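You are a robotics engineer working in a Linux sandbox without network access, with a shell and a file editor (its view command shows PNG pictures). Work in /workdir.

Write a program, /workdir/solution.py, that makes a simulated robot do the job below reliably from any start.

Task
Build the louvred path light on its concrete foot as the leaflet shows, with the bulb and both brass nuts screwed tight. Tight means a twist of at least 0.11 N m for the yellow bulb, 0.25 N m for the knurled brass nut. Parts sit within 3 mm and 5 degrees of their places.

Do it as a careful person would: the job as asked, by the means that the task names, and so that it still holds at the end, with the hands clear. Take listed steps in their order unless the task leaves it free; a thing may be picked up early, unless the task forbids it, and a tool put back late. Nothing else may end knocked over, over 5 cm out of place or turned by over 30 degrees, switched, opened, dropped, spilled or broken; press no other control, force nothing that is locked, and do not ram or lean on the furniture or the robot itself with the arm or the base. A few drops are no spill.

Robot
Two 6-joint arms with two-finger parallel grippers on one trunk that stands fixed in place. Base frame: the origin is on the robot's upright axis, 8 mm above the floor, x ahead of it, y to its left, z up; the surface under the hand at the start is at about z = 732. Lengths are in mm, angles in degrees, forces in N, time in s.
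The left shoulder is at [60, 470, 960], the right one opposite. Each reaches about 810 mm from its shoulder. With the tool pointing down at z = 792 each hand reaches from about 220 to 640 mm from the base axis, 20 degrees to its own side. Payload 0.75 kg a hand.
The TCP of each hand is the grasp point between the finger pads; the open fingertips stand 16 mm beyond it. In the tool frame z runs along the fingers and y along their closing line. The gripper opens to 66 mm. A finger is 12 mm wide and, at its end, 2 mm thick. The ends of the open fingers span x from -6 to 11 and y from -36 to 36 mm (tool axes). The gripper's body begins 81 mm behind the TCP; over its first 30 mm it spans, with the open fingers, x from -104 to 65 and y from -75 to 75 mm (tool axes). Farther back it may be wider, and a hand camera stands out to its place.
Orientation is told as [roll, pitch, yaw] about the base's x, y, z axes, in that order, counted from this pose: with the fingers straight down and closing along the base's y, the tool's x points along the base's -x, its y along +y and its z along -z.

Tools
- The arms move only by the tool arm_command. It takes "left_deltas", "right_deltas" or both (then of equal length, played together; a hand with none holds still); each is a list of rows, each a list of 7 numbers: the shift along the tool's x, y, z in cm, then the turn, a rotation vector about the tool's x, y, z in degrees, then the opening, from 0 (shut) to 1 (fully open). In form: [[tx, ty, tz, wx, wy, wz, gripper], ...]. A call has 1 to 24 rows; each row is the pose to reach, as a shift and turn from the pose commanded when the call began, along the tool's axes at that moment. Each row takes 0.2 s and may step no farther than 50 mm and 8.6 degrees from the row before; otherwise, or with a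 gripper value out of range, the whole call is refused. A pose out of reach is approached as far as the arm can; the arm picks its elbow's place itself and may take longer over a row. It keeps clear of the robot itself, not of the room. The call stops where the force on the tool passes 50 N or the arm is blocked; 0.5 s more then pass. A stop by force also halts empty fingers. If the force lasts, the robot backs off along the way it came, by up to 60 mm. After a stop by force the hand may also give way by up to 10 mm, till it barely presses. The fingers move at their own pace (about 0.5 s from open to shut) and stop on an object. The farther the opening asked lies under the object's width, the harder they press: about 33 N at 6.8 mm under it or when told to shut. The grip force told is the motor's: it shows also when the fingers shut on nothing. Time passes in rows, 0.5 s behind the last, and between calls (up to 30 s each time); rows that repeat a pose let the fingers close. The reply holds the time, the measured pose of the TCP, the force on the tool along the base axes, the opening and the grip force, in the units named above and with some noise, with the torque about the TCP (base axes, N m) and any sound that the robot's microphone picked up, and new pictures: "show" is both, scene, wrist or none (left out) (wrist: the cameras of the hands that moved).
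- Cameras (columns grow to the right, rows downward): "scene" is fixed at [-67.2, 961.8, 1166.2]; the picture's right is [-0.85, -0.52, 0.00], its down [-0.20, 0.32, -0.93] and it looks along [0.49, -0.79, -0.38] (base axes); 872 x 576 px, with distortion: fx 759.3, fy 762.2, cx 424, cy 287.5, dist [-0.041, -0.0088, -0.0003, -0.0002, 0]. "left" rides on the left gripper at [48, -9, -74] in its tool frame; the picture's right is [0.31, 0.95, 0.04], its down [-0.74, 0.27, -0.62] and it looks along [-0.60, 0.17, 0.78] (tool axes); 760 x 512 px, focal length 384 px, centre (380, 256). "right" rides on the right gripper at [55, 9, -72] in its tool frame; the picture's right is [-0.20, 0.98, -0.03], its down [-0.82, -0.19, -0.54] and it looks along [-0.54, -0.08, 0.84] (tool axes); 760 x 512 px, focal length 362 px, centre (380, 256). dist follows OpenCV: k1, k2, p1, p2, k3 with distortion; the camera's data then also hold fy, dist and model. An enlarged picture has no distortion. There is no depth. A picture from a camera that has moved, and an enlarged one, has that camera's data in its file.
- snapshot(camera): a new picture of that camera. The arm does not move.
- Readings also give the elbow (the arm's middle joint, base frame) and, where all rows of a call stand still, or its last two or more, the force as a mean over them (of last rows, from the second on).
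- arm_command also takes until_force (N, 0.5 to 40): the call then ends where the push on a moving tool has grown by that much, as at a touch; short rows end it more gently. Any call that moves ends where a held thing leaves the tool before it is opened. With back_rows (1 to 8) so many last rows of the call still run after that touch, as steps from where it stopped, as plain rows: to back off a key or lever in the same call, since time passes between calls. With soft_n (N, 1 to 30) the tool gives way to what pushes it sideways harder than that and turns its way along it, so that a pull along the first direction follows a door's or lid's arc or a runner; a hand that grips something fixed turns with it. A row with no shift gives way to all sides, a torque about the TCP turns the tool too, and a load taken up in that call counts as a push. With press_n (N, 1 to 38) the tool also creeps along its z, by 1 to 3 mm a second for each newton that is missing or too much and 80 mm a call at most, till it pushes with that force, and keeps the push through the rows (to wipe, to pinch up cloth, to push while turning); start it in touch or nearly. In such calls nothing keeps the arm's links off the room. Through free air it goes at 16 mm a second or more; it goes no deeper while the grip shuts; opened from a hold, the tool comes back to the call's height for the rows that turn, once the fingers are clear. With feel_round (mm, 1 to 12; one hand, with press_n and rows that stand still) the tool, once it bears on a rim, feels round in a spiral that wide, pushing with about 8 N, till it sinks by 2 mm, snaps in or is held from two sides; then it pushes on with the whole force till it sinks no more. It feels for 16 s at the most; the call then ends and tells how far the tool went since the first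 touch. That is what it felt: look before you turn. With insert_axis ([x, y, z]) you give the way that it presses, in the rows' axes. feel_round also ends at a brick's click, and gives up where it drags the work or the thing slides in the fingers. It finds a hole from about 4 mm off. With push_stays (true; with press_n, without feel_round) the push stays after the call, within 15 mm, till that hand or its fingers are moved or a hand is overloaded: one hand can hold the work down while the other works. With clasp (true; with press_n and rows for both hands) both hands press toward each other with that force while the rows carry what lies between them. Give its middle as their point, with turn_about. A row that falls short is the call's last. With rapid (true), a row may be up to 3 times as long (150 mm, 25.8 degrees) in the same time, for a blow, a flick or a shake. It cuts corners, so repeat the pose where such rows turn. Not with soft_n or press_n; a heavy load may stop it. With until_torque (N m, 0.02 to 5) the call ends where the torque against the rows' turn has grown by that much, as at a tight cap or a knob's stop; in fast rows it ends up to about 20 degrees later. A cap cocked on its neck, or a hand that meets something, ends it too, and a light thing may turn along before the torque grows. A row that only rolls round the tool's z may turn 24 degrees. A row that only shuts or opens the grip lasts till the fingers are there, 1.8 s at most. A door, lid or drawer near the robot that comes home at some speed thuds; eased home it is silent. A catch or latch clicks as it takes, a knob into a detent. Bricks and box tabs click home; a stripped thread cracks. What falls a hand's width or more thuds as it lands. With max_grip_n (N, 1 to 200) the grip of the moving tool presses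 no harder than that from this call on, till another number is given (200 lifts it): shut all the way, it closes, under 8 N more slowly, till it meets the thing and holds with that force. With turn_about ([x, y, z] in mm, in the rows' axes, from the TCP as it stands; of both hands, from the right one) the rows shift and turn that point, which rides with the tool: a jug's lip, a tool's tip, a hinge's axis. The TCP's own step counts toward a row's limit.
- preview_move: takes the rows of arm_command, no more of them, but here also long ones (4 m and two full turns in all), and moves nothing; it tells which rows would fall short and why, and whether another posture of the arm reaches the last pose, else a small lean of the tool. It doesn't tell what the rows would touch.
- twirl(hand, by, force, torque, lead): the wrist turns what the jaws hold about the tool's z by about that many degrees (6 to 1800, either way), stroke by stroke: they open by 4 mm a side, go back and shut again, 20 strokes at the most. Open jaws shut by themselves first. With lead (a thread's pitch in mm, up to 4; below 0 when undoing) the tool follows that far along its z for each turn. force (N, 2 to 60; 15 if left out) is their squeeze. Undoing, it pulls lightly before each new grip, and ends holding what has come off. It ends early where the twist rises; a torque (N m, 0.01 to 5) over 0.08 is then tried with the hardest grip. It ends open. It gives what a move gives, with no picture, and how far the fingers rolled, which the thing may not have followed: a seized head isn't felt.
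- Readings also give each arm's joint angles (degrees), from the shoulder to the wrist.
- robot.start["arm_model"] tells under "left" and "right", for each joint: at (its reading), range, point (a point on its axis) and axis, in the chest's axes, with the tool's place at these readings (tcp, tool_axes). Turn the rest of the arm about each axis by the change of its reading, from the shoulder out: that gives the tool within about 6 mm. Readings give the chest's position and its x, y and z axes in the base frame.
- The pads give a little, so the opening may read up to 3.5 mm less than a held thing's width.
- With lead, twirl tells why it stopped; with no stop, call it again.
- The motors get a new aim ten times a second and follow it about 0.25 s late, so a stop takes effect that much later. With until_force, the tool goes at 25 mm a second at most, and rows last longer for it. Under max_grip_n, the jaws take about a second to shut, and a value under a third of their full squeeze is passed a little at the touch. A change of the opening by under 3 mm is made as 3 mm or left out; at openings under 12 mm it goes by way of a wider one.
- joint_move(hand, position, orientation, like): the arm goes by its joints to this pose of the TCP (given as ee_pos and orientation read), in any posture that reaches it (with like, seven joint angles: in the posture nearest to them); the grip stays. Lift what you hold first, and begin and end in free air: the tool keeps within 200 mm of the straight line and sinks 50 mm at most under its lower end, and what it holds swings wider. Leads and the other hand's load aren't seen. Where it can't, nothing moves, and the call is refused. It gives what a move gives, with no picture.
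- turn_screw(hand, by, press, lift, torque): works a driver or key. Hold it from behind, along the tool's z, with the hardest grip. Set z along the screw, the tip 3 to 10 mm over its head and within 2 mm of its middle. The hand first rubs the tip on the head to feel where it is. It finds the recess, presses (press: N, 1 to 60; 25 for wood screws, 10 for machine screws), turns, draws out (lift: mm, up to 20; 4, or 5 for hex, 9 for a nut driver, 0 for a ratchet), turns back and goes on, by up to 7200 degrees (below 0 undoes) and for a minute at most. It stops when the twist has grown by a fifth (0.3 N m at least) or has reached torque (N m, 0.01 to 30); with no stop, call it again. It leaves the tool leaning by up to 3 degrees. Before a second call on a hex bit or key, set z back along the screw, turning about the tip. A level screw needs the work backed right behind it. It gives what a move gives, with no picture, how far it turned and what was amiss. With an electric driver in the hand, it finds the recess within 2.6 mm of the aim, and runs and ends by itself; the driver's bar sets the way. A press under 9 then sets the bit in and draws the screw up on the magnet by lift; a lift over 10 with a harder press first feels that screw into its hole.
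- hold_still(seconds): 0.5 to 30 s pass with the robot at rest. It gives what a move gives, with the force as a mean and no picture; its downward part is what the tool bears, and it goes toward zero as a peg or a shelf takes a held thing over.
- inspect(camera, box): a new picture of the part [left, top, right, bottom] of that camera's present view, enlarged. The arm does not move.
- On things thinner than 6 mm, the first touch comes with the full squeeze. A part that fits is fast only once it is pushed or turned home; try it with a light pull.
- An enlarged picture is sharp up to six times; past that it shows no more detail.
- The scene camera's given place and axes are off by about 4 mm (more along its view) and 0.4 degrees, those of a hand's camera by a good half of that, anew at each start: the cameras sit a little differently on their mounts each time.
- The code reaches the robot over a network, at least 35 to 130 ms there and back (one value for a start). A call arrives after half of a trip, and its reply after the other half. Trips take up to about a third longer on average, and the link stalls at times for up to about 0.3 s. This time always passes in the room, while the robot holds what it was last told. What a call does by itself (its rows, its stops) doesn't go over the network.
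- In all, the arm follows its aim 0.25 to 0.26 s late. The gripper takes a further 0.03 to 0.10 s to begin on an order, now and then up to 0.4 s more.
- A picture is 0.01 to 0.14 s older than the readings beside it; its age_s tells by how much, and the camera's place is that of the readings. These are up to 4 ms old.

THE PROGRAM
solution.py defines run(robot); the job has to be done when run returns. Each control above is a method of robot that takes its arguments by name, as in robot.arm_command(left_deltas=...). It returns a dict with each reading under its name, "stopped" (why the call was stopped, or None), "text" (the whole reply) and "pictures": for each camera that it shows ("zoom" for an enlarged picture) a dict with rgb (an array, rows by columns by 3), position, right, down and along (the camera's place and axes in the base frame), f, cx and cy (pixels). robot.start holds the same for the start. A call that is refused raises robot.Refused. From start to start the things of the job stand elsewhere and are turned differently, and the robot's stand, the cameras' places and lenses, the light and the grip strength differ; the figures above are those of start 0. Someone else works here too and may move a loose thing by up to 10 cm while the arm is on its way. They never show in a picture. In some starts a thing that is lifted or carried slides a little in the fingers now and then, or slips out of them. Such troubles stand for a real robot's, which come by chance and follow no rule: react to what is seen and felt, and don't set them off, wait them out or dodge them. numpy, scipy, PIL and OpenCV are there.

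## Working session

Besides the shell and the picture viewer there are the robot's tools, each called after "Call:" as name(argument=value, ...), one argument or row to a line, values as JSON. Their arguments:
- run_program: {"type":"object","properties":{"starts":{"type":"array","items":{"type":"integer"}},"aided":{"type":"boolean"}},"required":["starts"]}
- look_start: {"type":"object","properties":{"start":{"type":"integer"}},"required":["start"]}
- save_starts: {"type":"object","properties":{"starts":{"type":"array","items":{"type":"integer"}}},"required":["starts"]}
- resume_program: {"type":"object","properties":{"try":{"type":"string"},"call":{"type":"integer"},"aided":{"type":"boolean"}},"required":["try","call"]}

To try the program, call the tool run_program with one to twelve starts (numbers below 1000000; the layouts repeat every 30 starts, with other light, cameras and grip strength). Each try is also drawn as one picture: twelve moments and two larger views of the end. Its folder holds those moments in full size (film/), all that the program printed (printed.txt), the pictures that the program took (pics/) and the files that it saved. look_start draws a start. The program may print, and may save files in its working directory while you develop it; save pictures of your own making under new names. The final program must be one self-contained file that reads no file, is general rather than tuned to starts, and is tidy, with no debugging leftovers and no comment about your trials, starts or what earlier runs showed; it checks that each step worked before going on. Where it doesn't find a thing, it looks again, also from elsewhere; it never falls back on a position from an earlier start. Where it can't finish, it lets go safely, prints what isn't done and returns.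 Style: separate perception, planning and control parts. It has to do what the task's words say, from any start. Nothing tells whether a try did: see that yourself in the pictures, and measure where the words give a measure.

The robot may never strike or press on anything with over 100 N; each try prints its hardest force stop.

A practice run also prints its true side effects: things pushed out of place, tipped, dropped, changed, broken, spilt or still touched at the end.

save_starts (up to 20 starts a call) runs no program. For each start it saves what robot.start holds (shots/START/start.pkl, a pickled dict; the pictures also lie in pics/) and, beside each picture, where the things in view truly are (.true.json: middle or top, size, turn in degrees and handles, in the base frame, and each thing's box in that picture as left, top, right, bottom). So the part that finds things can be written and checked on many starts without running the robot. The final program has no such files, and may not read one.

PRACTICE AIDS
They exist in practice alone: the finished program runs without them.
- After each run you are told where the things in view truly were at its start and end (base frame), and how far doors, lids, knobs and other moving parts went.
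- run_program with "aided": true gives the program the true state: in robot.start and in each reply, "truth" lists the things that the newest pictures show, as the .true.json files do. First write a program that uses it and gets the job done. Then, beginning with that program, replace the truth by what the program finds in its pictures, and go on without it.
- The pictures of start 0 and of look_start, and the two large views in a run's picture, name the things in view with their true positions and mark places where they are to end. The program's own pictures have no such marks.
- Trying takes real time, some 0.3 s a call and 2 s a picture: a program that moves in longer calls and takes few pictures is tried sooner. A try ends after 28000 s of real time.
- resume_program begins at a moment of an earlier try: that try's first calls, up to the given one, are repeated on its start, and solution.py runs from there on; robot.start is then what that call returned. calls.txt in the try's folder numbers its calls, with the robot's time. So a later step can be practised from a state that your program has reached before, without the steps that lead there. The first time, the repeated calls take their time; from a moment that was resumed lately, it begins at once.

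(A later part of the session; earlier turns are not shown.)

```bash
cd /workdir; d=$(ls -d runs/* | tail -1); echo $d; grep -v '^right_\|^chest' $d/printed.txt | cut -c1-200; ls $d/pics
```

```text
runs/003_start0
/workdir/runs/003_start0 2
clock: 1.6
left_ee_pos: [345.6, 236.1, 1017.5]
left_orientation: [0.5, 0.3, 0.0]
left_contact_force: [1.4, -0.3, 1.5]
left_mean force: [1.07, 0.04, 0.8]
left_wrist_torque: [0.01, 0.08, 0.01]
left_width: 66.0
left_finger_force: 0.1
left_joint angles: [39.4, 2.7, 0.0, 94.9, -0.2, 83.0, 39.4]
left_elbow: [117.1, 423.2, 1257.0]
['stopped', 'text', 'clock', 'left_ee_pos', 'left_orientation', 'left_contact_force', 'left_mean force', 'left_wrist_torque', 'left_width', 'left_finger_force', 'left_joint angles', 'left_elbow', 'rig
clock: 2.9
left_ee_pos: [345.8, 236.0, 1011.7]
left_orientation: [0.3, 0.0, 0.0]
left_contact_force: [3.9, -2.1, 4.0]
left_mean force: [3.17, -2.63, 4.28]
left_wrist_torque: [0.15, 0.29, 0.01]
left_width: 66.0
left_finger_force: 0.1
left_joint angles: [39.4, 2.7, 0.0, 96.1, -0.2, 81.4, 39.4]
left_elbow: [117.1, 423.2, 1257.0]
left joints allow a turn about the tool's z of: [210.0, -130.0]
['stopped', 'text', 'clock', 'left_ee_pos', 'left_orientation', 'left_contact_force', 'left_mean force', 'left_wrist_torque', 'left_width', 'left_finger_force', 'left_joint angles', 'left_elbow', 'rig
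wall 1.4398765563964844
0 1 t=3.7 p=[345.5, 235.9, 1010.4] o=[0.3, 0.0, 0.0] F=[3.7, -1.9, 4.1] T=[0.13, 0.26, -0.06] w=66.0 q=[39.5, 2.7, 0.0, 96.3, -0.2, 81.3, 39.4] st=None
0 1 t=4.5 p=[345.3, 235.7, 1010.3] o=[0.3, 0.1, 0.0] F=[4.1, -2.9, 2.2] T=[0.02, 0.13, -0.03] w=66.0 q=[39.5, 2.7, 0.0, 96.3, -0.2, 81.3, 39.5] st=None
0 1 t=5.4 p=[344.7, 236.1, 1009.4] o=[0.4, 0.2, 0.0] F=[4.6, -4.4, 3.4] T=[0.09, 0.17, 0.0] w=66.0 q=[39.5, 2.7, 0.0, 96.5, -0.2, 81.3, 39.5] st=None
0 1 t=6.2 p=[342.7, 236.2, 1007.3] o=[0.6, 0.4, 0.0] F=[6.0, -3.5, 4.2] T=[0.12, 0.26, -0.01] w=66.0 q=[39.7, 2.7, 0.0, 96.9, -0.2, 81.1, 39.7] st=None
0 1 t=7.0 p=[341.9, 235.7, 1006.9] o=[0.6, 0.4, 0.0] F=[5.4, -5.2, 3.8] T=[0.05, 0.16, -0.03] w=66.0 q=[39.8, 2.7, 0.0, 96.9, -0.2, 81.1, 39.8] st=None
0 1 t=7.9 p=[340.7, 235.8, 1005.6] o=[0.8, 0.6, 0.0] F=[6.8, -4.8, 4.1] T=[0.13, 0.23, -0.05] w=66.0 q=[40.0, 2.7, 0.0, 97.2, -0.2, 81.1, 39.9] st=None
0 1 t=8.7 p=[340.0, 236.2, 1004.2] o=[0.9, 0.8, 0.0] F=[7.6, -5.3, 4.1] T=[0.15, 0.25, 0.0] w=66.0 q=[40.0, 2.7, 0.0, 97.4, -0.2, 81.1, 40.0] st=None
0 1 t=9.6 p=[339.9, 236.1, 1004.1] o=[0.9, 0.8, 0.0] F=[7.1, -5.2, 3.0] T=[0.11, 0.28, -0.01] w=66.0 q=[40.0, 2.7, 0.0, 97.4, -0.2, 81.1, 40.0] st=None
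0 -1 t=10.4 p=[339.9, 236.1, 1004.1] o=[0.9, 0.8, 0.0] F=[7.6, -5.4, 3.1] T=[0.14, 0.28, -0.02] w=66.0 q=[40.0, 2.7, 0.0, 97.4, -0.2, 81.1, 40.0] st=None
0 -1 t=11.2 p=[339.9, 236.0, 1004.1] o=[0.9, 0.8, 0.0] F=[7.4, -4.9, 2.5] T=[0.16, 0.26, -0.03] w=66.0 q=[40.0, 2.7, 0.0, 97.4, -0.2, 81.1, 40.0] st=None
0 -1 t=12.1 p=[339.9, 236.0, 1004.2] o=[0.9, 0.8, 0.0] F=[3.7, -2.4, 0.3] T=[0.12, 0.25, 0.01] w=66.0 q=[40.0, 2.7, 0.0, 97.4, -0.2, 81.1, 40.0] st=None
0 -1 t=12.9 p=[339.9, 236.0, 1004.2] o=[0.9, 0.8, 0.0] F=[-0.2, -0.9, -0.5] T=[0.05, 0.17, 0.04] w=66.0 q=[40.0, 2.7, 0.0, 97.4, -0.2, 81.1, 40.0] st=None
0 -1 t=13.8 p=[339.9, 236.0, 1004.2] o=[0.9, 0.8, 0.0] F=[-0.7, -0.1, -1.0] T=[0.05, 0.17, 0.03] w=66.0 q=[40.0, 2.7, 0.0, 97.4, -0.2, 81.1, 40.0] st=None
0 -1 t=14.6 p=[340.5, 236.0, 1005.0] o=[0.9, 0.7, 0.0] F=[-5.5, 2.9, -3.9] T=[-0.12, -0.04, -0.01] w=66.0 q=[39.9, 2.7, 0.0, 97.3, -0.2, 81.1, 39.9] st=None
0 -1 t=15.4 p=[340.8, 236.4, 1005.1] o=[0.9, 0.7, 0.0] F=[-4.8, 3.6, -3.8] T=[-0.06, 0.05, 0.09] w=66.0 q=[39.8, 2.7, 0.0, 97.3, -0.2, 81.1, 39.8] st=None
0 -1 t=16.3 p=[341.5, 236.2, 1006.1] o=[0.7, 0.5, 0.0] F=[-6.9, 3.6, -4.1] T=[-0.08, -0.04, 0.03] w=66.0 q=[39.8, 2.7, 0.0, 97.1, -0.2, 81.1, 39.8] st=None
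0 -1 t=17.1 p=[342.7, 235.8, 1007.5] o=[0.5, 0.3, 0.0] F=[-6.6, 4.7, -4.3] T=[-0.12, -0.08, 0.01] w=66.0 q=[39.7, 2.7, 0.0, 96.8, -0.2, 81.1, 39.7] st=None
0 -1 t=17.9 p=[343.9, 236.4, 1008.0] o=[0.5, 0.3, 0.0] F=[-7.7, 6.1, -4.4] T=[-0.08, -0.04, 0.03] w=66.0 q=[39.6, 2.7, 0.0, 96.7, -0.2, 81.1, 39.5] st=None
0 -1 t=18.8 p=[345.4, 236.5, 1009.2] o=[0.3, 0.1, 0.0] F=[-7.6, 5.9, -4.0] T=[-0.19, -0.12, 0.02] w=66.0 q=[39.4, 2.7, 0.0, 96.5, -0.2, 81.1, 39.4] st=None
0 -1 t=19.6 p=[346.3, 236.3, 1009.5] o=[0.3, 0.0, 0.0] F=[-7.9, 5.6, -4.7] T=[-0.17, -0.17, 0.04] w=66.0 q=[39.3, 2.8, 0.0, 96.3, -0.2, 81.1, 39.3] st=None
0 1 t=20.4 p=[346.3, 236.3, 1009.5] o=[0.3, 0.0, 0.0] F=[-5.9, 3.4, -1.3] T=[-0.12, 0.03, -0.01] w=66.0 q=[39.3, 2.8, 0.0, 96.3, -0.2, 81.1, 39.3] st=None
0 1 t=21.3 p=[346.3, 236.4, 1009.5] o=[0.3, 0.0, 0.0] F=[-2.9, 2.5, -2.7] T=[-0.18, -0.13, 0.04] w=66.0 q=[39.3, 2.8, 0.0, 96.3, -0.2, 81.1, 39.3] st=None
0 1 t=22.1 p=[346.3, 236.4, 1009.5] o=[0.3, 0.0, 0.0] F=[-1.7, 0.9, -1.7] T=[-0.16, -0.11, -0.01] w=66.0 q=[39.3, 2.8, 0.0, 96.3, -0.2, 81.1, 39.3] st=None
0 1 t=23.0 p=[346.3, 236.4, 1009.5] o=[0.3, 0.0, 0.0] F=[1.1, -0.9, 0.2] T=[-0.15, -0.09, -0.01] w=66.0 q=[39.3, 2.8, 0.0, 96.3, -0.2, 81.1, 39.3] st=None
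1 1 t=23.8 p=[346.4, 236.4, 1009.4] o=[0.3, 0.0, 0.0] F=[4.8, -3.3, 3.5] T=[-0.12, -0.08, -0.04] w=66.0 q=[39.3, 2.8, 0.0, 96.3, -0.2, 81.1, 39.3] st=None
1 1 t=24.6 p=[346.2, 236.6, 1009.2] o=[0.3, 0.1, 0.0] F=[4.8, -3.7, 3.6] T=[0.02, 0.08, 0.0] w=66.0 q=[39.3, 2.8, 0.0, 96.4, -0.2, 81.1, 39.3] st=None
1 1 t=25.5 p=[346.1, 236.6, 1009.0] o=[0.3, 0.1, 0.0] F=[3.1, -3.6, 1.8] T=[-0.04, -0.03, 0.02] w=66.0 q=[39.3, 2.8, 0.0, 96.4, -0.2, 81.1, 39.3] st=None
1 1 t=26.3 p=[346.0, 237.9, 1008.2] o=[0.4, 0.2, 0.0] F=[4.3, -3.4, 3.3] T=[0.01, 0.11, 0.03] w=66.0 q=[39.1, 2.8, 0.0, 96.6, -0.2, 81.1, 39.1] st=None
1 1 t=27.2 p=[345.1, 238.9, 1006.7] o=[0.6, 0.4, 0.0] F=[4.5, -4.8, 4.3] T=[0.06, 0.17, 0.04] w=66.0 q=[39.1, 2.8, 0.0, 96.9, -0.2, 81.1, 39.1] st=None
1 1 t=28.0 p=[345.3, 240.6, 1005.6] o=[0.8, 0.6, 0.0] F=[5.1, -5.5, 3.8] T=[0.16, 0.26, 0.05] w=66.0 q=[38.9, 2.8, 0.0, 97.1, -0.2, 81.1, 38.9] st=None
1 1 t=28.8 p=[345.2, 241.8, 1004.7] o=[0.9, 0.8, 0.0] F=[6.8, -6.8, 3.5] T=[0.12, 0.23, 0.06] w=66.0 q=[38.8, 2.8, 0.0, 97.3, -0.2, 81.1, 38.7] st=None
1 1 t=29.7 p=[345.3, 243.1, 1003.4] o=[1.0, 0.9, 0.0] F=[7.9, -6.1, 3.5] T=[0.14, 0.27, 0.0] w=66.0 q=[38.6, 2.8, 0.0, 97.5, -0.2, 81.1, 38.5] st=None
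1 -1 t=30.5 p=[345.3, 243.2, 1003.4] o=[1.0, 0.9, 0.0] F=[5.0, -5.5, 2.6] T=[0.16, 0.23, 0.03] w=66.0 q=[38.6, 2.8, 0.0, 97.5, -0.2, 81.1, 38.5] st=None
1 -1 t=31.4 p=[345.3, 243.2, 1003.4] o=[1.0, 0.9, 0.0] F=[4.1, -3.4, 0.4] T=[0.13, 0.23, 0.0] w=66.0 q=[38.6, 2.8, 0.0, 97.5, -0.2, 81.1, 38.5] st=None
1 -1 t=32.2 p=[344.8, 242.3, 1003.4] o=[0.9, 0.9, 0.0] F=[1.6, 0.3, -0.5] T=[0.15, 0.26, -0.01] w=66.0 q=[38.7, 2.8, 0.0, 97.5, -0.2, 81.0, 38.7] st=None
1 -1 t=33.2 p=[344.1, 241.2, 1003.5] o=[0.9, 0.8, 0.0] F=[-1.1, 0.9, -2.4] T=[0.05, 0.07, -0.02] w=66.0 q=[38.9, 2.8, 0.0, 97.5, -0.2, 81.0, 38.9] st=None
1 -1 t=34.0 p=[343.8, 240.8, 1003.5] o=[0.9, 0.8, 0.0] F=[-0.8, 2.5, -3.6] T=[-0.01, 0.08, -0.02] w=66.0 q=[39.0, 2.8, 0.0, 97.5, -0.2, 81.0, 39.0] st=None
1 -1 t=34.9 p=[343.5, 240.2, 1004.0] o=[0.9, 0.8, 0.0] F=[-3.9, 3.1, -4.7] T=[-0.01, -0.02, -0.02] w=66.0 q=[39.1, 2.8, 0.0, 97.4, -0.2, 81.0, 39.1] st=None
1 -1 t=35.7 p=[343.7, 239.2, 1004.7] o=[0.8, 0.7, 0.0] F=[-3.4, 4.3, -4.6] T=[-0.09, -0.07, 0.01] w=66.0 q=[39.2, 2.8, 0.0, 97.3, -0.2, 81.0, 39.2] st=None
1 -1 t=36.5 p=[343.6, 239.2, 1004.7] o=[0.8, 0.7, 0.0] F=[-4.1, 4.4, -3.7] T=[-0.12, -0.08, 0.01] w=66.0 q=[39.2, 2.8, 0.0, 97.3, -0.2, 81.0, 39.2] st=None
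1 -1 t=37.4 p=[343.7, 237.6, 1005.9] o=[0.7, 0.5, 0.0] F=[-5.3, 5.1, -4.4] T=[-0.11, -0.03, -0.01] w=66.0 q=[39.4, 2.8, 0.0, 97.1, -0.2, 81.0, 39.4] st=None
1 -1 t=38.2 p=[344.4, 236.0, 1007.7] o=[0.5, 0.2, 0.0] F=[-7.3, 6.9, -5.2] T=[-0.21, -0.16, -0.01] w=66.0 q=[39.5, 2.8, 0.0, 96.7, -0.2, 81.0, 39.5] st=None
1 -1 t=39.1 p=[344.7, 235.2, 1008.4] o=[0.3, 0.1, 0.0] F=[-7.7, 6.4, -5.4] T=[-0.21, -0.14, 0.0] w=66.0 q=[39.6, 2.8, 0.0, 96.6, -0.2, 81.0, 39.6] st=None
1 -1 t=39.9 p=[344.8, 234.0, 1009.1] o=[0.3, 0.0, 0.0] F=[-7.7, 7.5, -4.3] T=[-0.2, -0.21, -0.03] w=66.0 q=[39.7, 2.8, 0.0, 96.3, -0.2, 81.0, 39.7] st=None
1 1 t=40.7 p=[344.8, 233.9, 1009.1] o=[0.3, 0.0, 0.0] F=[-2.9, 5.1, -1.5] T=[-0.11, -0.07, -0.04] w=66.0 q=[39.7, 2.8, 0.0, 96.3, -0.2, 81.0, 39.7] st=None
1 1 t=41.6 p=[344.8, 233.9, 1009.1] o=[0.3, 0.0, 0.0] F=[-3.0, 3.1, -0.7] T=[-0.11, -0.05, -0.01] w=66.0 q=[39.7, 2.8, 0.0, 96.3, -0.2, 81.0, 39.7] st=None
1 1 t=42.4 p=[344.8, 233.9, 1009.0] o=[0.3, 0.0, 0.0] F=[-2.0, 2.0, 0.5] T=[-0.08, -0.01, -0.01] w=66.0 q=[39.7, 2.8, 0.0, 96.3, -0.2, 81.0, 39.7] st=None
1 1 t=43.3 p=[344.8, 233.9, 1009.0] o=[0.3, 0.0, 0.0] F=[0.6, -1.3, 2.1] T=[-0.03, 0.02, 0.02] w=66.0 q=[39.7, 2.8, 0.0, 96.3, -0.2, 81.0, 39.7] st=None
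2 1 t=44.1 p=[344.9, 233.9, 1009.0] o=[0.3, 0.0, 0.0] F=[0.9, -1.3, 3.7] T=[-0.03, 0.06, 0.01] w=66.0 q=[39.7, 2.8, 0.0, 96.3, -0.2, 81.0, 39.7] st=None
2 1 t=44.9 p=[345.5, 235.3, 1008.8] o=[0.3, 0.0, 0.0] F=[2.9, -3.3, 3.8] T=[0.13, 0.2, 0.03] w=66.0 q=[39.6, 2.8, 0.0, 96.4, -0.2, 81.0, 39.5] st=None
2 1 t=45.8 p=[345.2, 235.4, 1007.4] o=[0.3, 0.1, 0.0] F=[3.1, -3.3, 4.5] T=[0.13, 0.26, -0.01] w=66.0 q=[39.5, 2.8, 0.0, 96.7, -0.2, 80.8, 39.5] st=None
2 1 t=46.6 p=[345.1, 235.4, 1005.6] o=[0.3, 0.0, 0.0] F=[4.3, -1.8, 3.6] T=[0.16, 0.24, 0.03] w=66.0 q=[39.5, 2.8, 0.0, 97.0, -0.2, 80.4, 39.5] st=None
2 1 t=47.5 p=[345.2, 235.3, 1005.2] o=[0.2, 0.0, 0.0] F=[3.0, -2.9, 4.9] T=[0.16, 0.26, 0.04] w=66.0 q=[39.5, 2.8, 0.0, 97.1, -0.2, 80.2, 39.5] st=None
2 1 t=48.3 p=[345.2, 235.2, 1004.7] o=[0.2, -0.1, 0.0] F=[3.3, -2.4, 4.1] T=[0.16, 0.25, 0.01] w=66.0 q=[39.5, 2.8, 0.0, 97.2, -0.2, 80.1, 39.5] st=None
2 1 t=49.1 p=[345.2, 235.2, 1004.5] o=[0.2, -0.1, 0.0] F=[3.3, -2.4, 4.5] T=[0.16, 0.25, 0.04] w=66.0 q=[39.5, 2.8, 0.0, 97.3, -0.2, 80.0, 39.5] st=None
2 1 t=50.0 p=[345.4, 235.3, 1003.5] o=[0.2, -0.1, 0.0] F=[2.5, -3.1, 5.4] T=[0.13, 0.26, 0.01] w=66.0 q=[39.5, 2.8, 0.0, 97.4, -0.2, 79.8, 39.5] st=None
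2 -1 t=50.8 p=[345.4, 235.4, 1003.5] o=[0.2, -0.1, 0.0] F=[1.6, -1.7, 1.8] T=[0.02, 0.08, 0.01] w=66.0 q=[39.5, 2.8, 0.0, 97.4, -0.2, 79.8, 39.5] st=None
2 -1 t=51.6 p=[345.4, 235.3, 1003.5] o=[0.2, -0.1, 0.0] F=[-0.1, 0.2, -0.1] T=[-0.17, -0.1, 0.05] w=66.0 q=[39.5, 2.8, 0.0, 97.4, -0.2, 79.8, 39.5] st=None
2 -1 t=52.5 p=[344.7, 236.1, 1003.6] o=[0.3, 0.1, 0.0] F=[-4.2, 1.4, -3.4] T=[-0.23, -0.22, 0.03] w=66.0 q=[39.5, 2.8, 0.0, 97.4, -0.2, 80.0, 39.5] st=None
2 -1 t=53.3 p=[344.2, 236.5, 1003.6] o=[0.4, 0.2, 0.0] F=[-4.4, 2.3, -2.9] T=[-0.19, -0.18, 0.0] w=66.0 q=[39.5, 2.8, 0.0, 97.4, -0.2, 80.2, 39.5] st=None
2 -1 t=54.1 p=[343.8, 236.4, 1003.6] o=[0.5, 0.3, 0.0] F=[-5.0, 3.8, -4.4] T=[-0.22, -0.18, 0.03] w=66.0 q=[39.5, 2.8, 0.0, 97.4, -0.2, 80.4, 39.5] st=None
2 -1 t=55.0 p=[343.4, 236.8, 1004.3] o=[0.6, 0.4, 0.0] F=[-5.9, 5.4, -4.4] T=[-0.17, -0.17, 0.0] w=66.0 q=[39.5, 2.8, 0.0, 97.3, -0.2, 80.6, 39.5] st=None
2 -1 t=55.8 p=[343.2, 237.0, 1004.5] o=[0.7, 0.5, 0.0] F=[-7.1, 4.7, -6.2] T=[-0.21, -0.17, -0.01] w=66.0 q=[39.5, 2.8, 0.0, 97.2, -0.2, 80.7, 39.5] st=None
2 -1 t=56.7 p=[343.3, 237.0, 1005.3] o=[0.7, 0.5, 0.0] F=[-5.3, 3.7, -4.3] T=[-0.23, -0.2, 0.0] w=66.0 q=[39.5, 2.8, 0.0, 97.1, -0.2, 80.9, 39.5] st=None
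2 -1 t=57.5 p=[344.0, 236.4, 1007.0] o=[0.6, 0.4, 0.0] F=[-5.1, 4.2, -5.1] T=[-0.19, -0.16, 0.06] w=66.0 q=[39.5, 2.8, 0.0, 96.7, -0.2, 81.2, 39.5] st=None
2 -1 t=58.4 p=[343.8, 236.5, 1007.2] o=[0.7, 0.5, 0.0] F=[-5.6, 4.0, -5.1] T=[-0.26, -0.18, 0.05] w=66.0 q=[39.5, 2.8, 0.0, 96.7, -0.2, 81.3, 39.5] st=None
2 -1 t=59.2 p=[344.3, 236.4, 1008.7] o=[0.6, 0.4, 0.0] F=[-5.4, 5.5, -5.4] T=[-0.22, -0.18, -0.01] w=66.0 q=[39.5, 2.8, 0.0, 96.4, -0.2, 81.5, 39.5] st=None
2 -1 t=60.0 p=[344.2, 236.5, 1008.9] o=[0.6, 0.5, 0.0] F=[-5.4, 4.3, -5.3] T=[-0.18, -0.19, 0.01] w=66.0 q=[39.5, 2.8, 0.0, 96.3, -0.2, 81.6, 39.5] st=None
2 1 t=60.9 p=[344.4, 236.2, 1009.6] o=[0.6, 0.4, 0.0] F=[-6.4, 4.6, -5.0] T=[-0.14, -0.07, 0.02] w=66.0 q=[39.5, 2.8, 0.0, 96.2, -0.2, 81.6, 39.5] st=None
2 1 t=61.7 p=[344.4, 236.2, 1009.6] o=[0.6, 0.4, 0.0] F=[-2.7, 1.3, -1.5] T=[0.07, 0.15, -0.02] w=66.0 q=[39.5, 2.8, 0.0, 96.2, -0.2, 81.6, 39.5] st=None
2 1 t=62.5 p=[344.6, 236.0, 1009.6] o=[0.5, 0.3, 0.0] F=[-2.5, 0.1, -0.1] T=[0.14, 0.22, 0.02] w=66.0 q=[39.5, 2.8, 0.0, 96.2, -0.2, 81.5, 39.5] st=None
2 1 t=63.4 p=[344.6, 236.0, 1009.6] o=[0.5, 0.3, 0.0] F=[-1.0, 0.8, 0.9] T=[0.17, 0.28, 0.05] w=66.0 q=[39.5, 2.8, 0.0, 96.2, -0.2, 81.5, 39.5] st=None
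wall 37.50765800476074
clock: 64.6
left_ee_pos: [434.5, 212.9, 944.8]
left_orientation: [0.9, 1.1, -0.1]
left_contact_force: [-9.0, 5.9, -0.8]
left_wrist_torque: [0.21, 0.21, -0.01]
left_width: 66.0
left_finger_force: 0.0
left_joint angles: [34.6, 22.0, 0.0, 81.7, -0.1, 77.7, 34.5]
left_elbow: [198.0, 375.0, 1215.9]
wall 38.190635442733765
t=67.2 p=[435.5, 212.1, 944.3] o=[0.9, 1.0, -0.1] F=[-9.6, 5.2, -1.0] T=[0.21, 0.21, 0.0] w=66.0 q=[34.6, 22.2, 0.0, 81.6, -0.1, 77.6, 34.5] st=None
taken ['stopped', 'text', 'taken', 'truth', 'pictures']
wall 40.69188117980957
clock: 68.6
left_ee_pos: [436.7, 211.3, 944.5]
left_orientation: [0.8, 0.8, -0.1]
left_contact_force: [-8.0, 5.1, 0.0]
left_mean force: [-8.45, 5.86, -0.97]
left_wrist_torque: [0.06, 0.22, 0.03]
left_width: 0.0
left_finger_force: 25.3
left_joint angles: [34.5, 22.3, 0.0, 81.2, -0.1, 77.6, 34.5]
left_elbow: [198.9, 373.9, 1214.9]
left joints allow a turn about the tool's z of: [210.0, -140.0]
t=70.5 p=[436.6, 211.3, 944.5] o=[0.8, 0.9, -0.1] F=[-4.2, 3.0, -2.5] T=[-0.18, -0.22, 0.02] w=16.0 q=[34.5, 22.4, 0.0, 81.2, -0.1, 77.6, 34.4] st=None
t=72.0 p=[436.6, 211.3, 944.5] o=[0.8, 0.9, -0.1] F=[-4.8, 4.1, -1.9] T=[-0.2, -0.19, 0.02] w=33.0 q=[34.5, 22.4, 0.0, 81.2, -0.1, 77.6, 34.4] st=None
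wall 44.56790781021118
left hand would fall short: row 1 (row 1: the arm is stretched; short by 165.0 mm and 0.0 degrees; no clear posture reaches the last pose from here) ['stopped', 'text', 'left hand would fall short', '
wall 45.51183199882507
t=92.9 p=[436.6, 211.3, 944.5] o=[0.8, 0.9, -0.1] F=[-4.3, 3.3, -1.1] T=[-0.16, -0.16, 0.02] w=33.0 q=[34.5, 22.4, 0.0, 81.2, -0.1, 77.6, 34.4] st=None
wall 55.2802414894104
000_left.json
000_left.png
000_right.json
000_right.png
000_scene.json
000_scene.png
090_left.json
090_left.png
091_left.json
091_left.png
092_left.json
092_left.png
093_left.json
093_left.png
094_zoom.json
094_zoom.png
```

```bash
cd /workdir; cat > dev/mont.py <<'EOF'
import sys, numpy as np, cv2
# usage: mont.py out cols scale files...
out=sys.argv[1]; cols=int(sys.argv[2]); sc=float(sys.argv[3]); fs=sys.argv[4:]
ims=[]
for f in fs:
    im=cv2.imread(f); im=cv2.resize(im,(int(760*sc),int(512*sc)),interpolation=cv2.INTER_AREA)
    cv2.putText(im,f.split('/')[-1].rsplit('.',1)[0],(4,14),0,0.45,(0,255,255),1)
    ims.append(im)
while len(ims)%cols: ims.append(np.zeros_like(ims[0]))
cv2.imwrite(out,np.vstack([np.hstack(ims[i:i+cols]) for i in range(0,len(ims),cols)]))
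EOF
python3 dev/mont.py dev/m.png 2 0.9 runs/003_start0/pics/09{0,1,2}_left.png runs/003_start0/pics/094_zoom.png
```

```text
(no output)
```

View /workdir/dev/m.png

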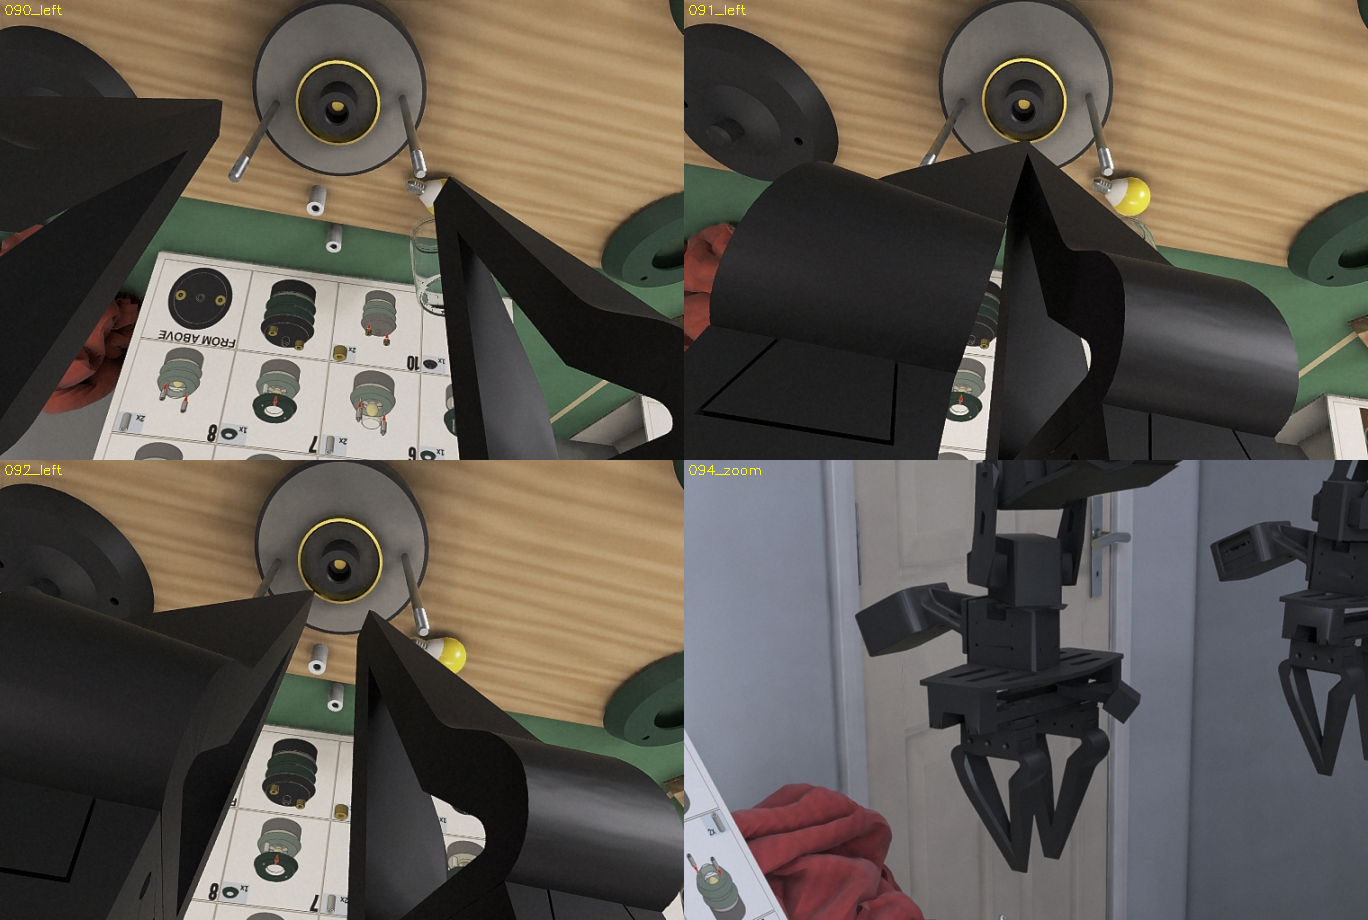

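```bash
cd /workdir; cat > dev/lib.py <<'EOF'
import numpy as np, pickle, time, os
from scipy.spatial.transform import Rotation as Rot
R0=np.diag([-1.,1,-1])
def RofO(o): return Rot.from_euler('xyz',o,degrees=True).as_matrix()@R0
def OofR(R): return Rot.from_matrix(R@R0).as_euler('xyz',degrees=True)
def rx(a): c,s=np.cos(np.radians(a)),np.sin(np.radians(a)); return np.array([[1,0,0],[0,c,-s],[0,s,c]])
def ry(a): c,s=np.cos(np.radians(a)),np.sin(np.radians(a)); return np.array([[c,0,s],[0,1,0],[-s,0,c]])
def rz(a): c,s=np.cos(np.radians(a)),np.sin(np.radians(a)); return np.array([[c,-s,0],[s,c,0],[0,0,1]])
UP=np.array([59.55,0,300.]); L1=np.linalg.norm(UP); A1=np.degrees(np.arctan2(UP[0],UP[2])); L2=300.; L3=199.9
FL=np.array([[0,0,1.],[0,1,0],[-1,0,0]])  # tool axes in the last link
SG={'left':np.array([-1,1,1,-1,1,-1.]),'right':np.ones(6)}
SH={'left':np.array([60,470.1,960.]),'right':np.array([60,-469.9,960.])}
def fk(h,q,full=False):
    a=SG[h]*q
    R1=rz(a[0])@ry(a[1]); e=SH[h]+R1@UP
    R2=R1@ry(a[2]-90); w=e+R2[:,0]*L2
    R=R2@rx(a[3])@ry(a[4])@rx(a[5])@FL
    p=w+R[:,2]*L3
    return (p,R,e,w) if full else (p,R)
def ik(h,p,R):
    w=p-R[:,2]*L3-SH[h]
    a0=np.degrees(np.arctan2(w[1],w[0])); r=np.hypot(w[0],w[1]); d=np.hypot(r,w[2])
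    if d>L1+L2-0.5: return None
    b=np.degrees(np.arccos((L1*L1+d*d-L2*L2)/(2*L1*d))); g=np.degrees(np.arccos((L1*L1+L2*L2-d*d)/(2*L1*L2)))
    a1=np.degrees(np.arctan2(r,w[2]))-b-A1; a2=180-g+A1
    M=(rz(a0)@ry(a1+a2-90)).T@R@FL.T
    a4=np.degrees(np.arccos(np.clip(M[0,0],-1,1))); a3=np.degrees(np.arctan2(M[1,0],-M[2,0])); a5=np.degrees(np.arctan2(M[0,1],M[0,2]))
    return SG[h]*np.array([a0,a1,a2,a3,a4,a5])
def qof(r,h): return np.array(r[h+'_joint angles'])[[0,1,3,4,5,6]]
def qfine(r,h):
    q0=qof(r,h); p=np.array(r[h+'_ee_pos']); R=RofO(r[h+'_orientation']); e=np.array(r[h+'_elbow'])
    def res(q):
        pp,RR,ee,_=fk(h,q,True)
        return np.r_[q-q0,(pp-p)*0.7,(ee-e)*0.7,np.degrees(Rot.from_matrix(RR@R.T).as_rotvec())]
    r0=res(q0); J=np.array([(res(q0+1e-3*d)-r0)/1e-3 for d in np.eye(6)]).T
    return q0-np.linalg.lstsq(J,r0,rcond=None)[0]
def brief(r,h='left'):
    return f"t={r['clock']} p={r[h+'_ee_pos']} o={r[h+'_orientation']} F={r[h+'_contact_force']} T={r[h+'_wrist_torque']} w={r[h+'_width']} g={r[h+'_finger_force']} st={r['stopped']}"
def lean(h,p,tilt,roll=0,side=0):
    d=np.array(p)-SH[h]
    return rz(np.degrees(np.arctan2(d[1],d[0]))+side)@ry(-tilt)@rz(roll)@R0
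class Arm:
    def __init__(s,robot,h):
        s.robot=robot; s.h=h; s.r=robot.start; s.p=np.array(s.r[h+'_ee_pos']); s.R=RofO(s.r[h+'_orientation']); s.g=1.
    def rows(s,poses):
        return [[*(s.R.T@(p-s.p)/10),*np.degrees(Rot.from_matrix(s.R.T@R).as_rotvec()),s.g] for p,R in poses]
    def play(s,poses,**kw):
        for i in range(0,len(poses),24):
            ch=poses[i:i+24]
            k=dict(kw)
            if i+24<len(poses): k.pop('show',None)
            s.r=s.robot.arm_command(**{s.h+'_deltas':np.array(s.rows(ch)).tolist()},**k)
            s.p,s.R=ch[-1]
            if s.r['stopped']:
                print('STOP',s.r['stopped']); s.p=np.array(s.r[s.h+'_ee_pos']); s.R=RofO(s.r[s.h+'_orientation']); break
        return s.r
    def line(s,p,R=None,step=30,astep=7):
        p=np.array(p,float); R=s.R if R is None else R
        w=Rot.from_matrix(R@s.R.T).as_rotvec()
        n=int(max(1,np.ceil(np.linalg.norm(p-s.p)/step),np.ceil(np.degrees(np.linalg.norm(w))/astep)))
        return [(s.p+(p-s.p)*t,Rot.from_rotvec(w*t).as_matrix()@s.R) for t in np.arange(1,n+1)/n]
    def go(s,p,R=None,step=30,hold=1,**kw):
        L=s.line(p,R,step); return s.play(L+L[-1:]*hold,**kw)
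    def jm(s,p,R):
        s.r=s.robot.joint_move(hand=s.h,position=list(map(float,p)),orientation=list(map(float,OofR(R)))); s.p=np.array(p,float); s.R=R; return s.r
EOF
cat > dev/t.py <<'EOF'
from lib import *
np.set_printoptions(precision=2,suppress=True,linewidth=150)
for s in range(0,20,3):
    d=pickle.load(open(f'../shots/{s}/start.pkl','rb'))
    for h in ['left','right']:
        m=d['arm_model'][h]; q=np.array(m['at'])[[0,1,3,4,5,6]]
        p,R,e,w=fk(h,q,True)
        c=d['pictures'][h]; Rr=RofO(d[h+'_orientation'])
        print(s,h,d['chest position'],m['point'][1],p-d[h+'_ee_pos'],np.degrees(Rot.from_matrix(R@Rr.T).as_rotvec()),e-d[h+'_elbow'],np.abs(ik(h,p,R)-q).max().round(3), Rr.T@(c['position']-d[h+'_ee_pos']),Rr.T@c['along'],c['f'],c.get('dist'))
EOF
cd dev; python3 t.py
```

```text
0 left [0.0, 0.1, 960.0] [60.0, 470.0, 0.0] [-0.2   0.21 -0.23] [-0.01  0.   -0.05] [-0.14  0.1  -0.16] 0.0 [ 47.81  -9.76 -73.46] [-0.6   0.17  0.78] 384.1 None
0 right [0.0, 0.1, 960.0] [60.0, -470.0, 0.0] [-0.11  0.24  0.01] [0.04 0.1  0.06] [-0.36  0.   -0.34] 0.0 [ 53.73   8.99 -72.57] [-0.54 -0.08  0.84] 362.1 None
3 left [0.2, -0.1, 959.9] [60.0, 470.0, 0.0] [-0.08  0.17 -0.04] [ 0.03  0.01 -0.08] [0.47 0.35 0.31] 0.0 [ 52.22 -12.65 -71.28] [-0.61  0.11  0.78] 331.4 None
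3 right [0.2, -0.1, 959.9] [60.0, -470.0, 0.0] [ 0.03  0.1  -0.26] [0.01 0.08 0.05] [ 0.17 -0.25 -0.46] 0.0 [ 52.98  17.77 -74.1 ] [-0.5  -0.18  0.85] 337.9 None
6 left [-0.1, -0.0, 959.9] [60.0, 470.0, 0.0] [-0.23  0.26 -0.15] [-0.04 -0.   -0.06] [0.39 0.41 0.3 ] 0.0 [ 51.15 -19.45 -74.43] [-0.55  0.18  0.81] 407.6 None
6 right [-0.1, -0.0, 959.9] [60.0, -470.0, 0.0] [-0.27 -0.08 -0.21] [0.01 0.   0.02] [0.46 0.07 0.36] 0.0 [ 54.03   9.49 -73.75] [-0.52 -0.14  0.84] 381.9 None
9 left [0.0, 0.1, 959.9] [60.0, 470.0, 0.0] [0.03 0.12 0.08] [ 0.    0.01 -0.05] [-0.36  0.37 -0.35] 0.0 [ 53.19 -15.27 -70.87] [-0.62  0.23  0.75] 402.8 None
9 right [0.0, 0.1, 959.9] [60.0, -470.0, 0.0] [ 0.2   0.01 -0.3 ] [-0.01  0.06  0.06] [0.42 0.12 0.14] 0.0 [ 50.99  10.4  -74.07] [-0.52 -0.15  0.84] 332.4 None
12 left [0.1, 0.3, 960.1] [60.0, 470.0, 0.0] [-0.    0.09 -0.27] [ 0.01  0.09 -0.02] [0.37 0.23 0.14] 0.0 [ 52.94 -17.38 -73.77] [-0.57  0.16  0.81] 358.5 None
12 right [0.1, 0.3, 960.1] [60.0, -470.0, 0.0] [-0.1   0.19 -0.18] [0.04 0.02 0.07] [ 0.04  0.04 -0.2 ] 0.0 [ 53.55  13.86 -74.84] [-0.61 -0.21  0.77] 374.2 None
15 left [-0.1, 0.1, 960.0] [60.0, 470.0, 0.0] [-0.19  0.19 -0.25] [0.04 0.03 0.01] [0.02 0.32 0.1 ] 0.0 [ 50.07 -15.43 -72.57] [-0.64  0.12  0.76] 383.3 None
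15 right [-0.1, 0.1, 960.0] [60.0, -470.0, 0.0] [ 0.06  0.15 -0.12] [0.03 0.04 0.04] [0.15 0.15 0.11] 0.0 [ 53.21  10.86 -75.05] [-0.53 -0.07  0.84] 349.6 None
18 left [0.2, -0.1, 959.9] [60.0, 470.0, 0.0] [-0.25  0.09 -0.06] [-0.02  0.06 -0.09] [ 0.16 -0.15  0.39] 0.0 [ 50.1  -12.13 -71.41] [-0.55  0.1   0.83] 347.0 None
18 right [0.2, -0.1, 959.9] [60.0, -470.0, 0.0] [-0.06  0.05 -0.13] [ 0.   -0.    0.08] [ 0.1  -0.39  0.48] 0.0 [ 45.54  16.56 -73.25] [-0.63 -0.1   0.77] 392.5 None
```

```bash
cd /workdir; cat > solution.py <<'EOF'
import sys; sys.path.insert(0,'/workdir/dev')
from lib import *
np.set_printoptions(precision=2,suppress=True,linewidth=150)
def run(robot):
    log=[]
    A={h:Arm(robot,h) for h in ['left','right']}
    def rec(a,tag,pic=True):
        r=a.r; q=qfine(r,a.h); qc=ik(a.h,a.p,a.R)
        e=dict(h=a.h,tag=tag,q=q,qc=qc,r={k:v for k,v in r.items() if k not in('pictures','text')})
        if pic: e['pic']=r['pictures'][a.h]
        log.append(e); print(a.h,tag,q,q-qc,r[a.h+'_contact_force'])
    rng=np.random.default_rng(1)
    for h,sg in [('left',1),('right',-1)]:
        o=A['right' if h=='left' else 'left']; p=[330,-sg*440,1030]; o.jm(p,lean(o.h,p,0))
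        a=A[h]; p=[400,250 if h=='left' else -150,960]; a.jm(p,lean(h,p,0))
        q=ik(h,a.p,a.R)
        for j in range(6):
            for s in (1,-1):
                d=np.eye(6)[j]*s
                a.play([fk(h,q+d*x) for x in (2,3,3,2,1,0.5,0,0)],show='wrist'); rec(a,f'j{j}{s:+d}')
        for k in range(24):
            while True:
                p=np.array([rng.uniform(280,520),rng.uniform(0,520) if h=='left' else rng.uniform(-200,80),rng.uniform(930,1020)])
                R=lean(h,p,rng.uniform(-25,25),rng.uniform(-120,120),0)@rx(rng.uniform(-10,10))
                if ik(h,p,R) is not None and ik(h,p,R)[2]>30 and ik(h,p,R)[4]<120: break
            a.jm(p,R); q=ik(h,p,R)
            amp=np.array([.6,1.6,1.,1.,1.,1.])
            a.play([fk(h,q+amp*x) for x in (0,1,1,-.8,-.8,.6,.6,-.45,-.45,.3,.3,-.2,-.2,0,0)],show='wrist'); rec(a,f'r{k}')
    pickle.dump((robot.start,log),open('log.pkl','wb'))
EOF
```

```text
(no output)
```

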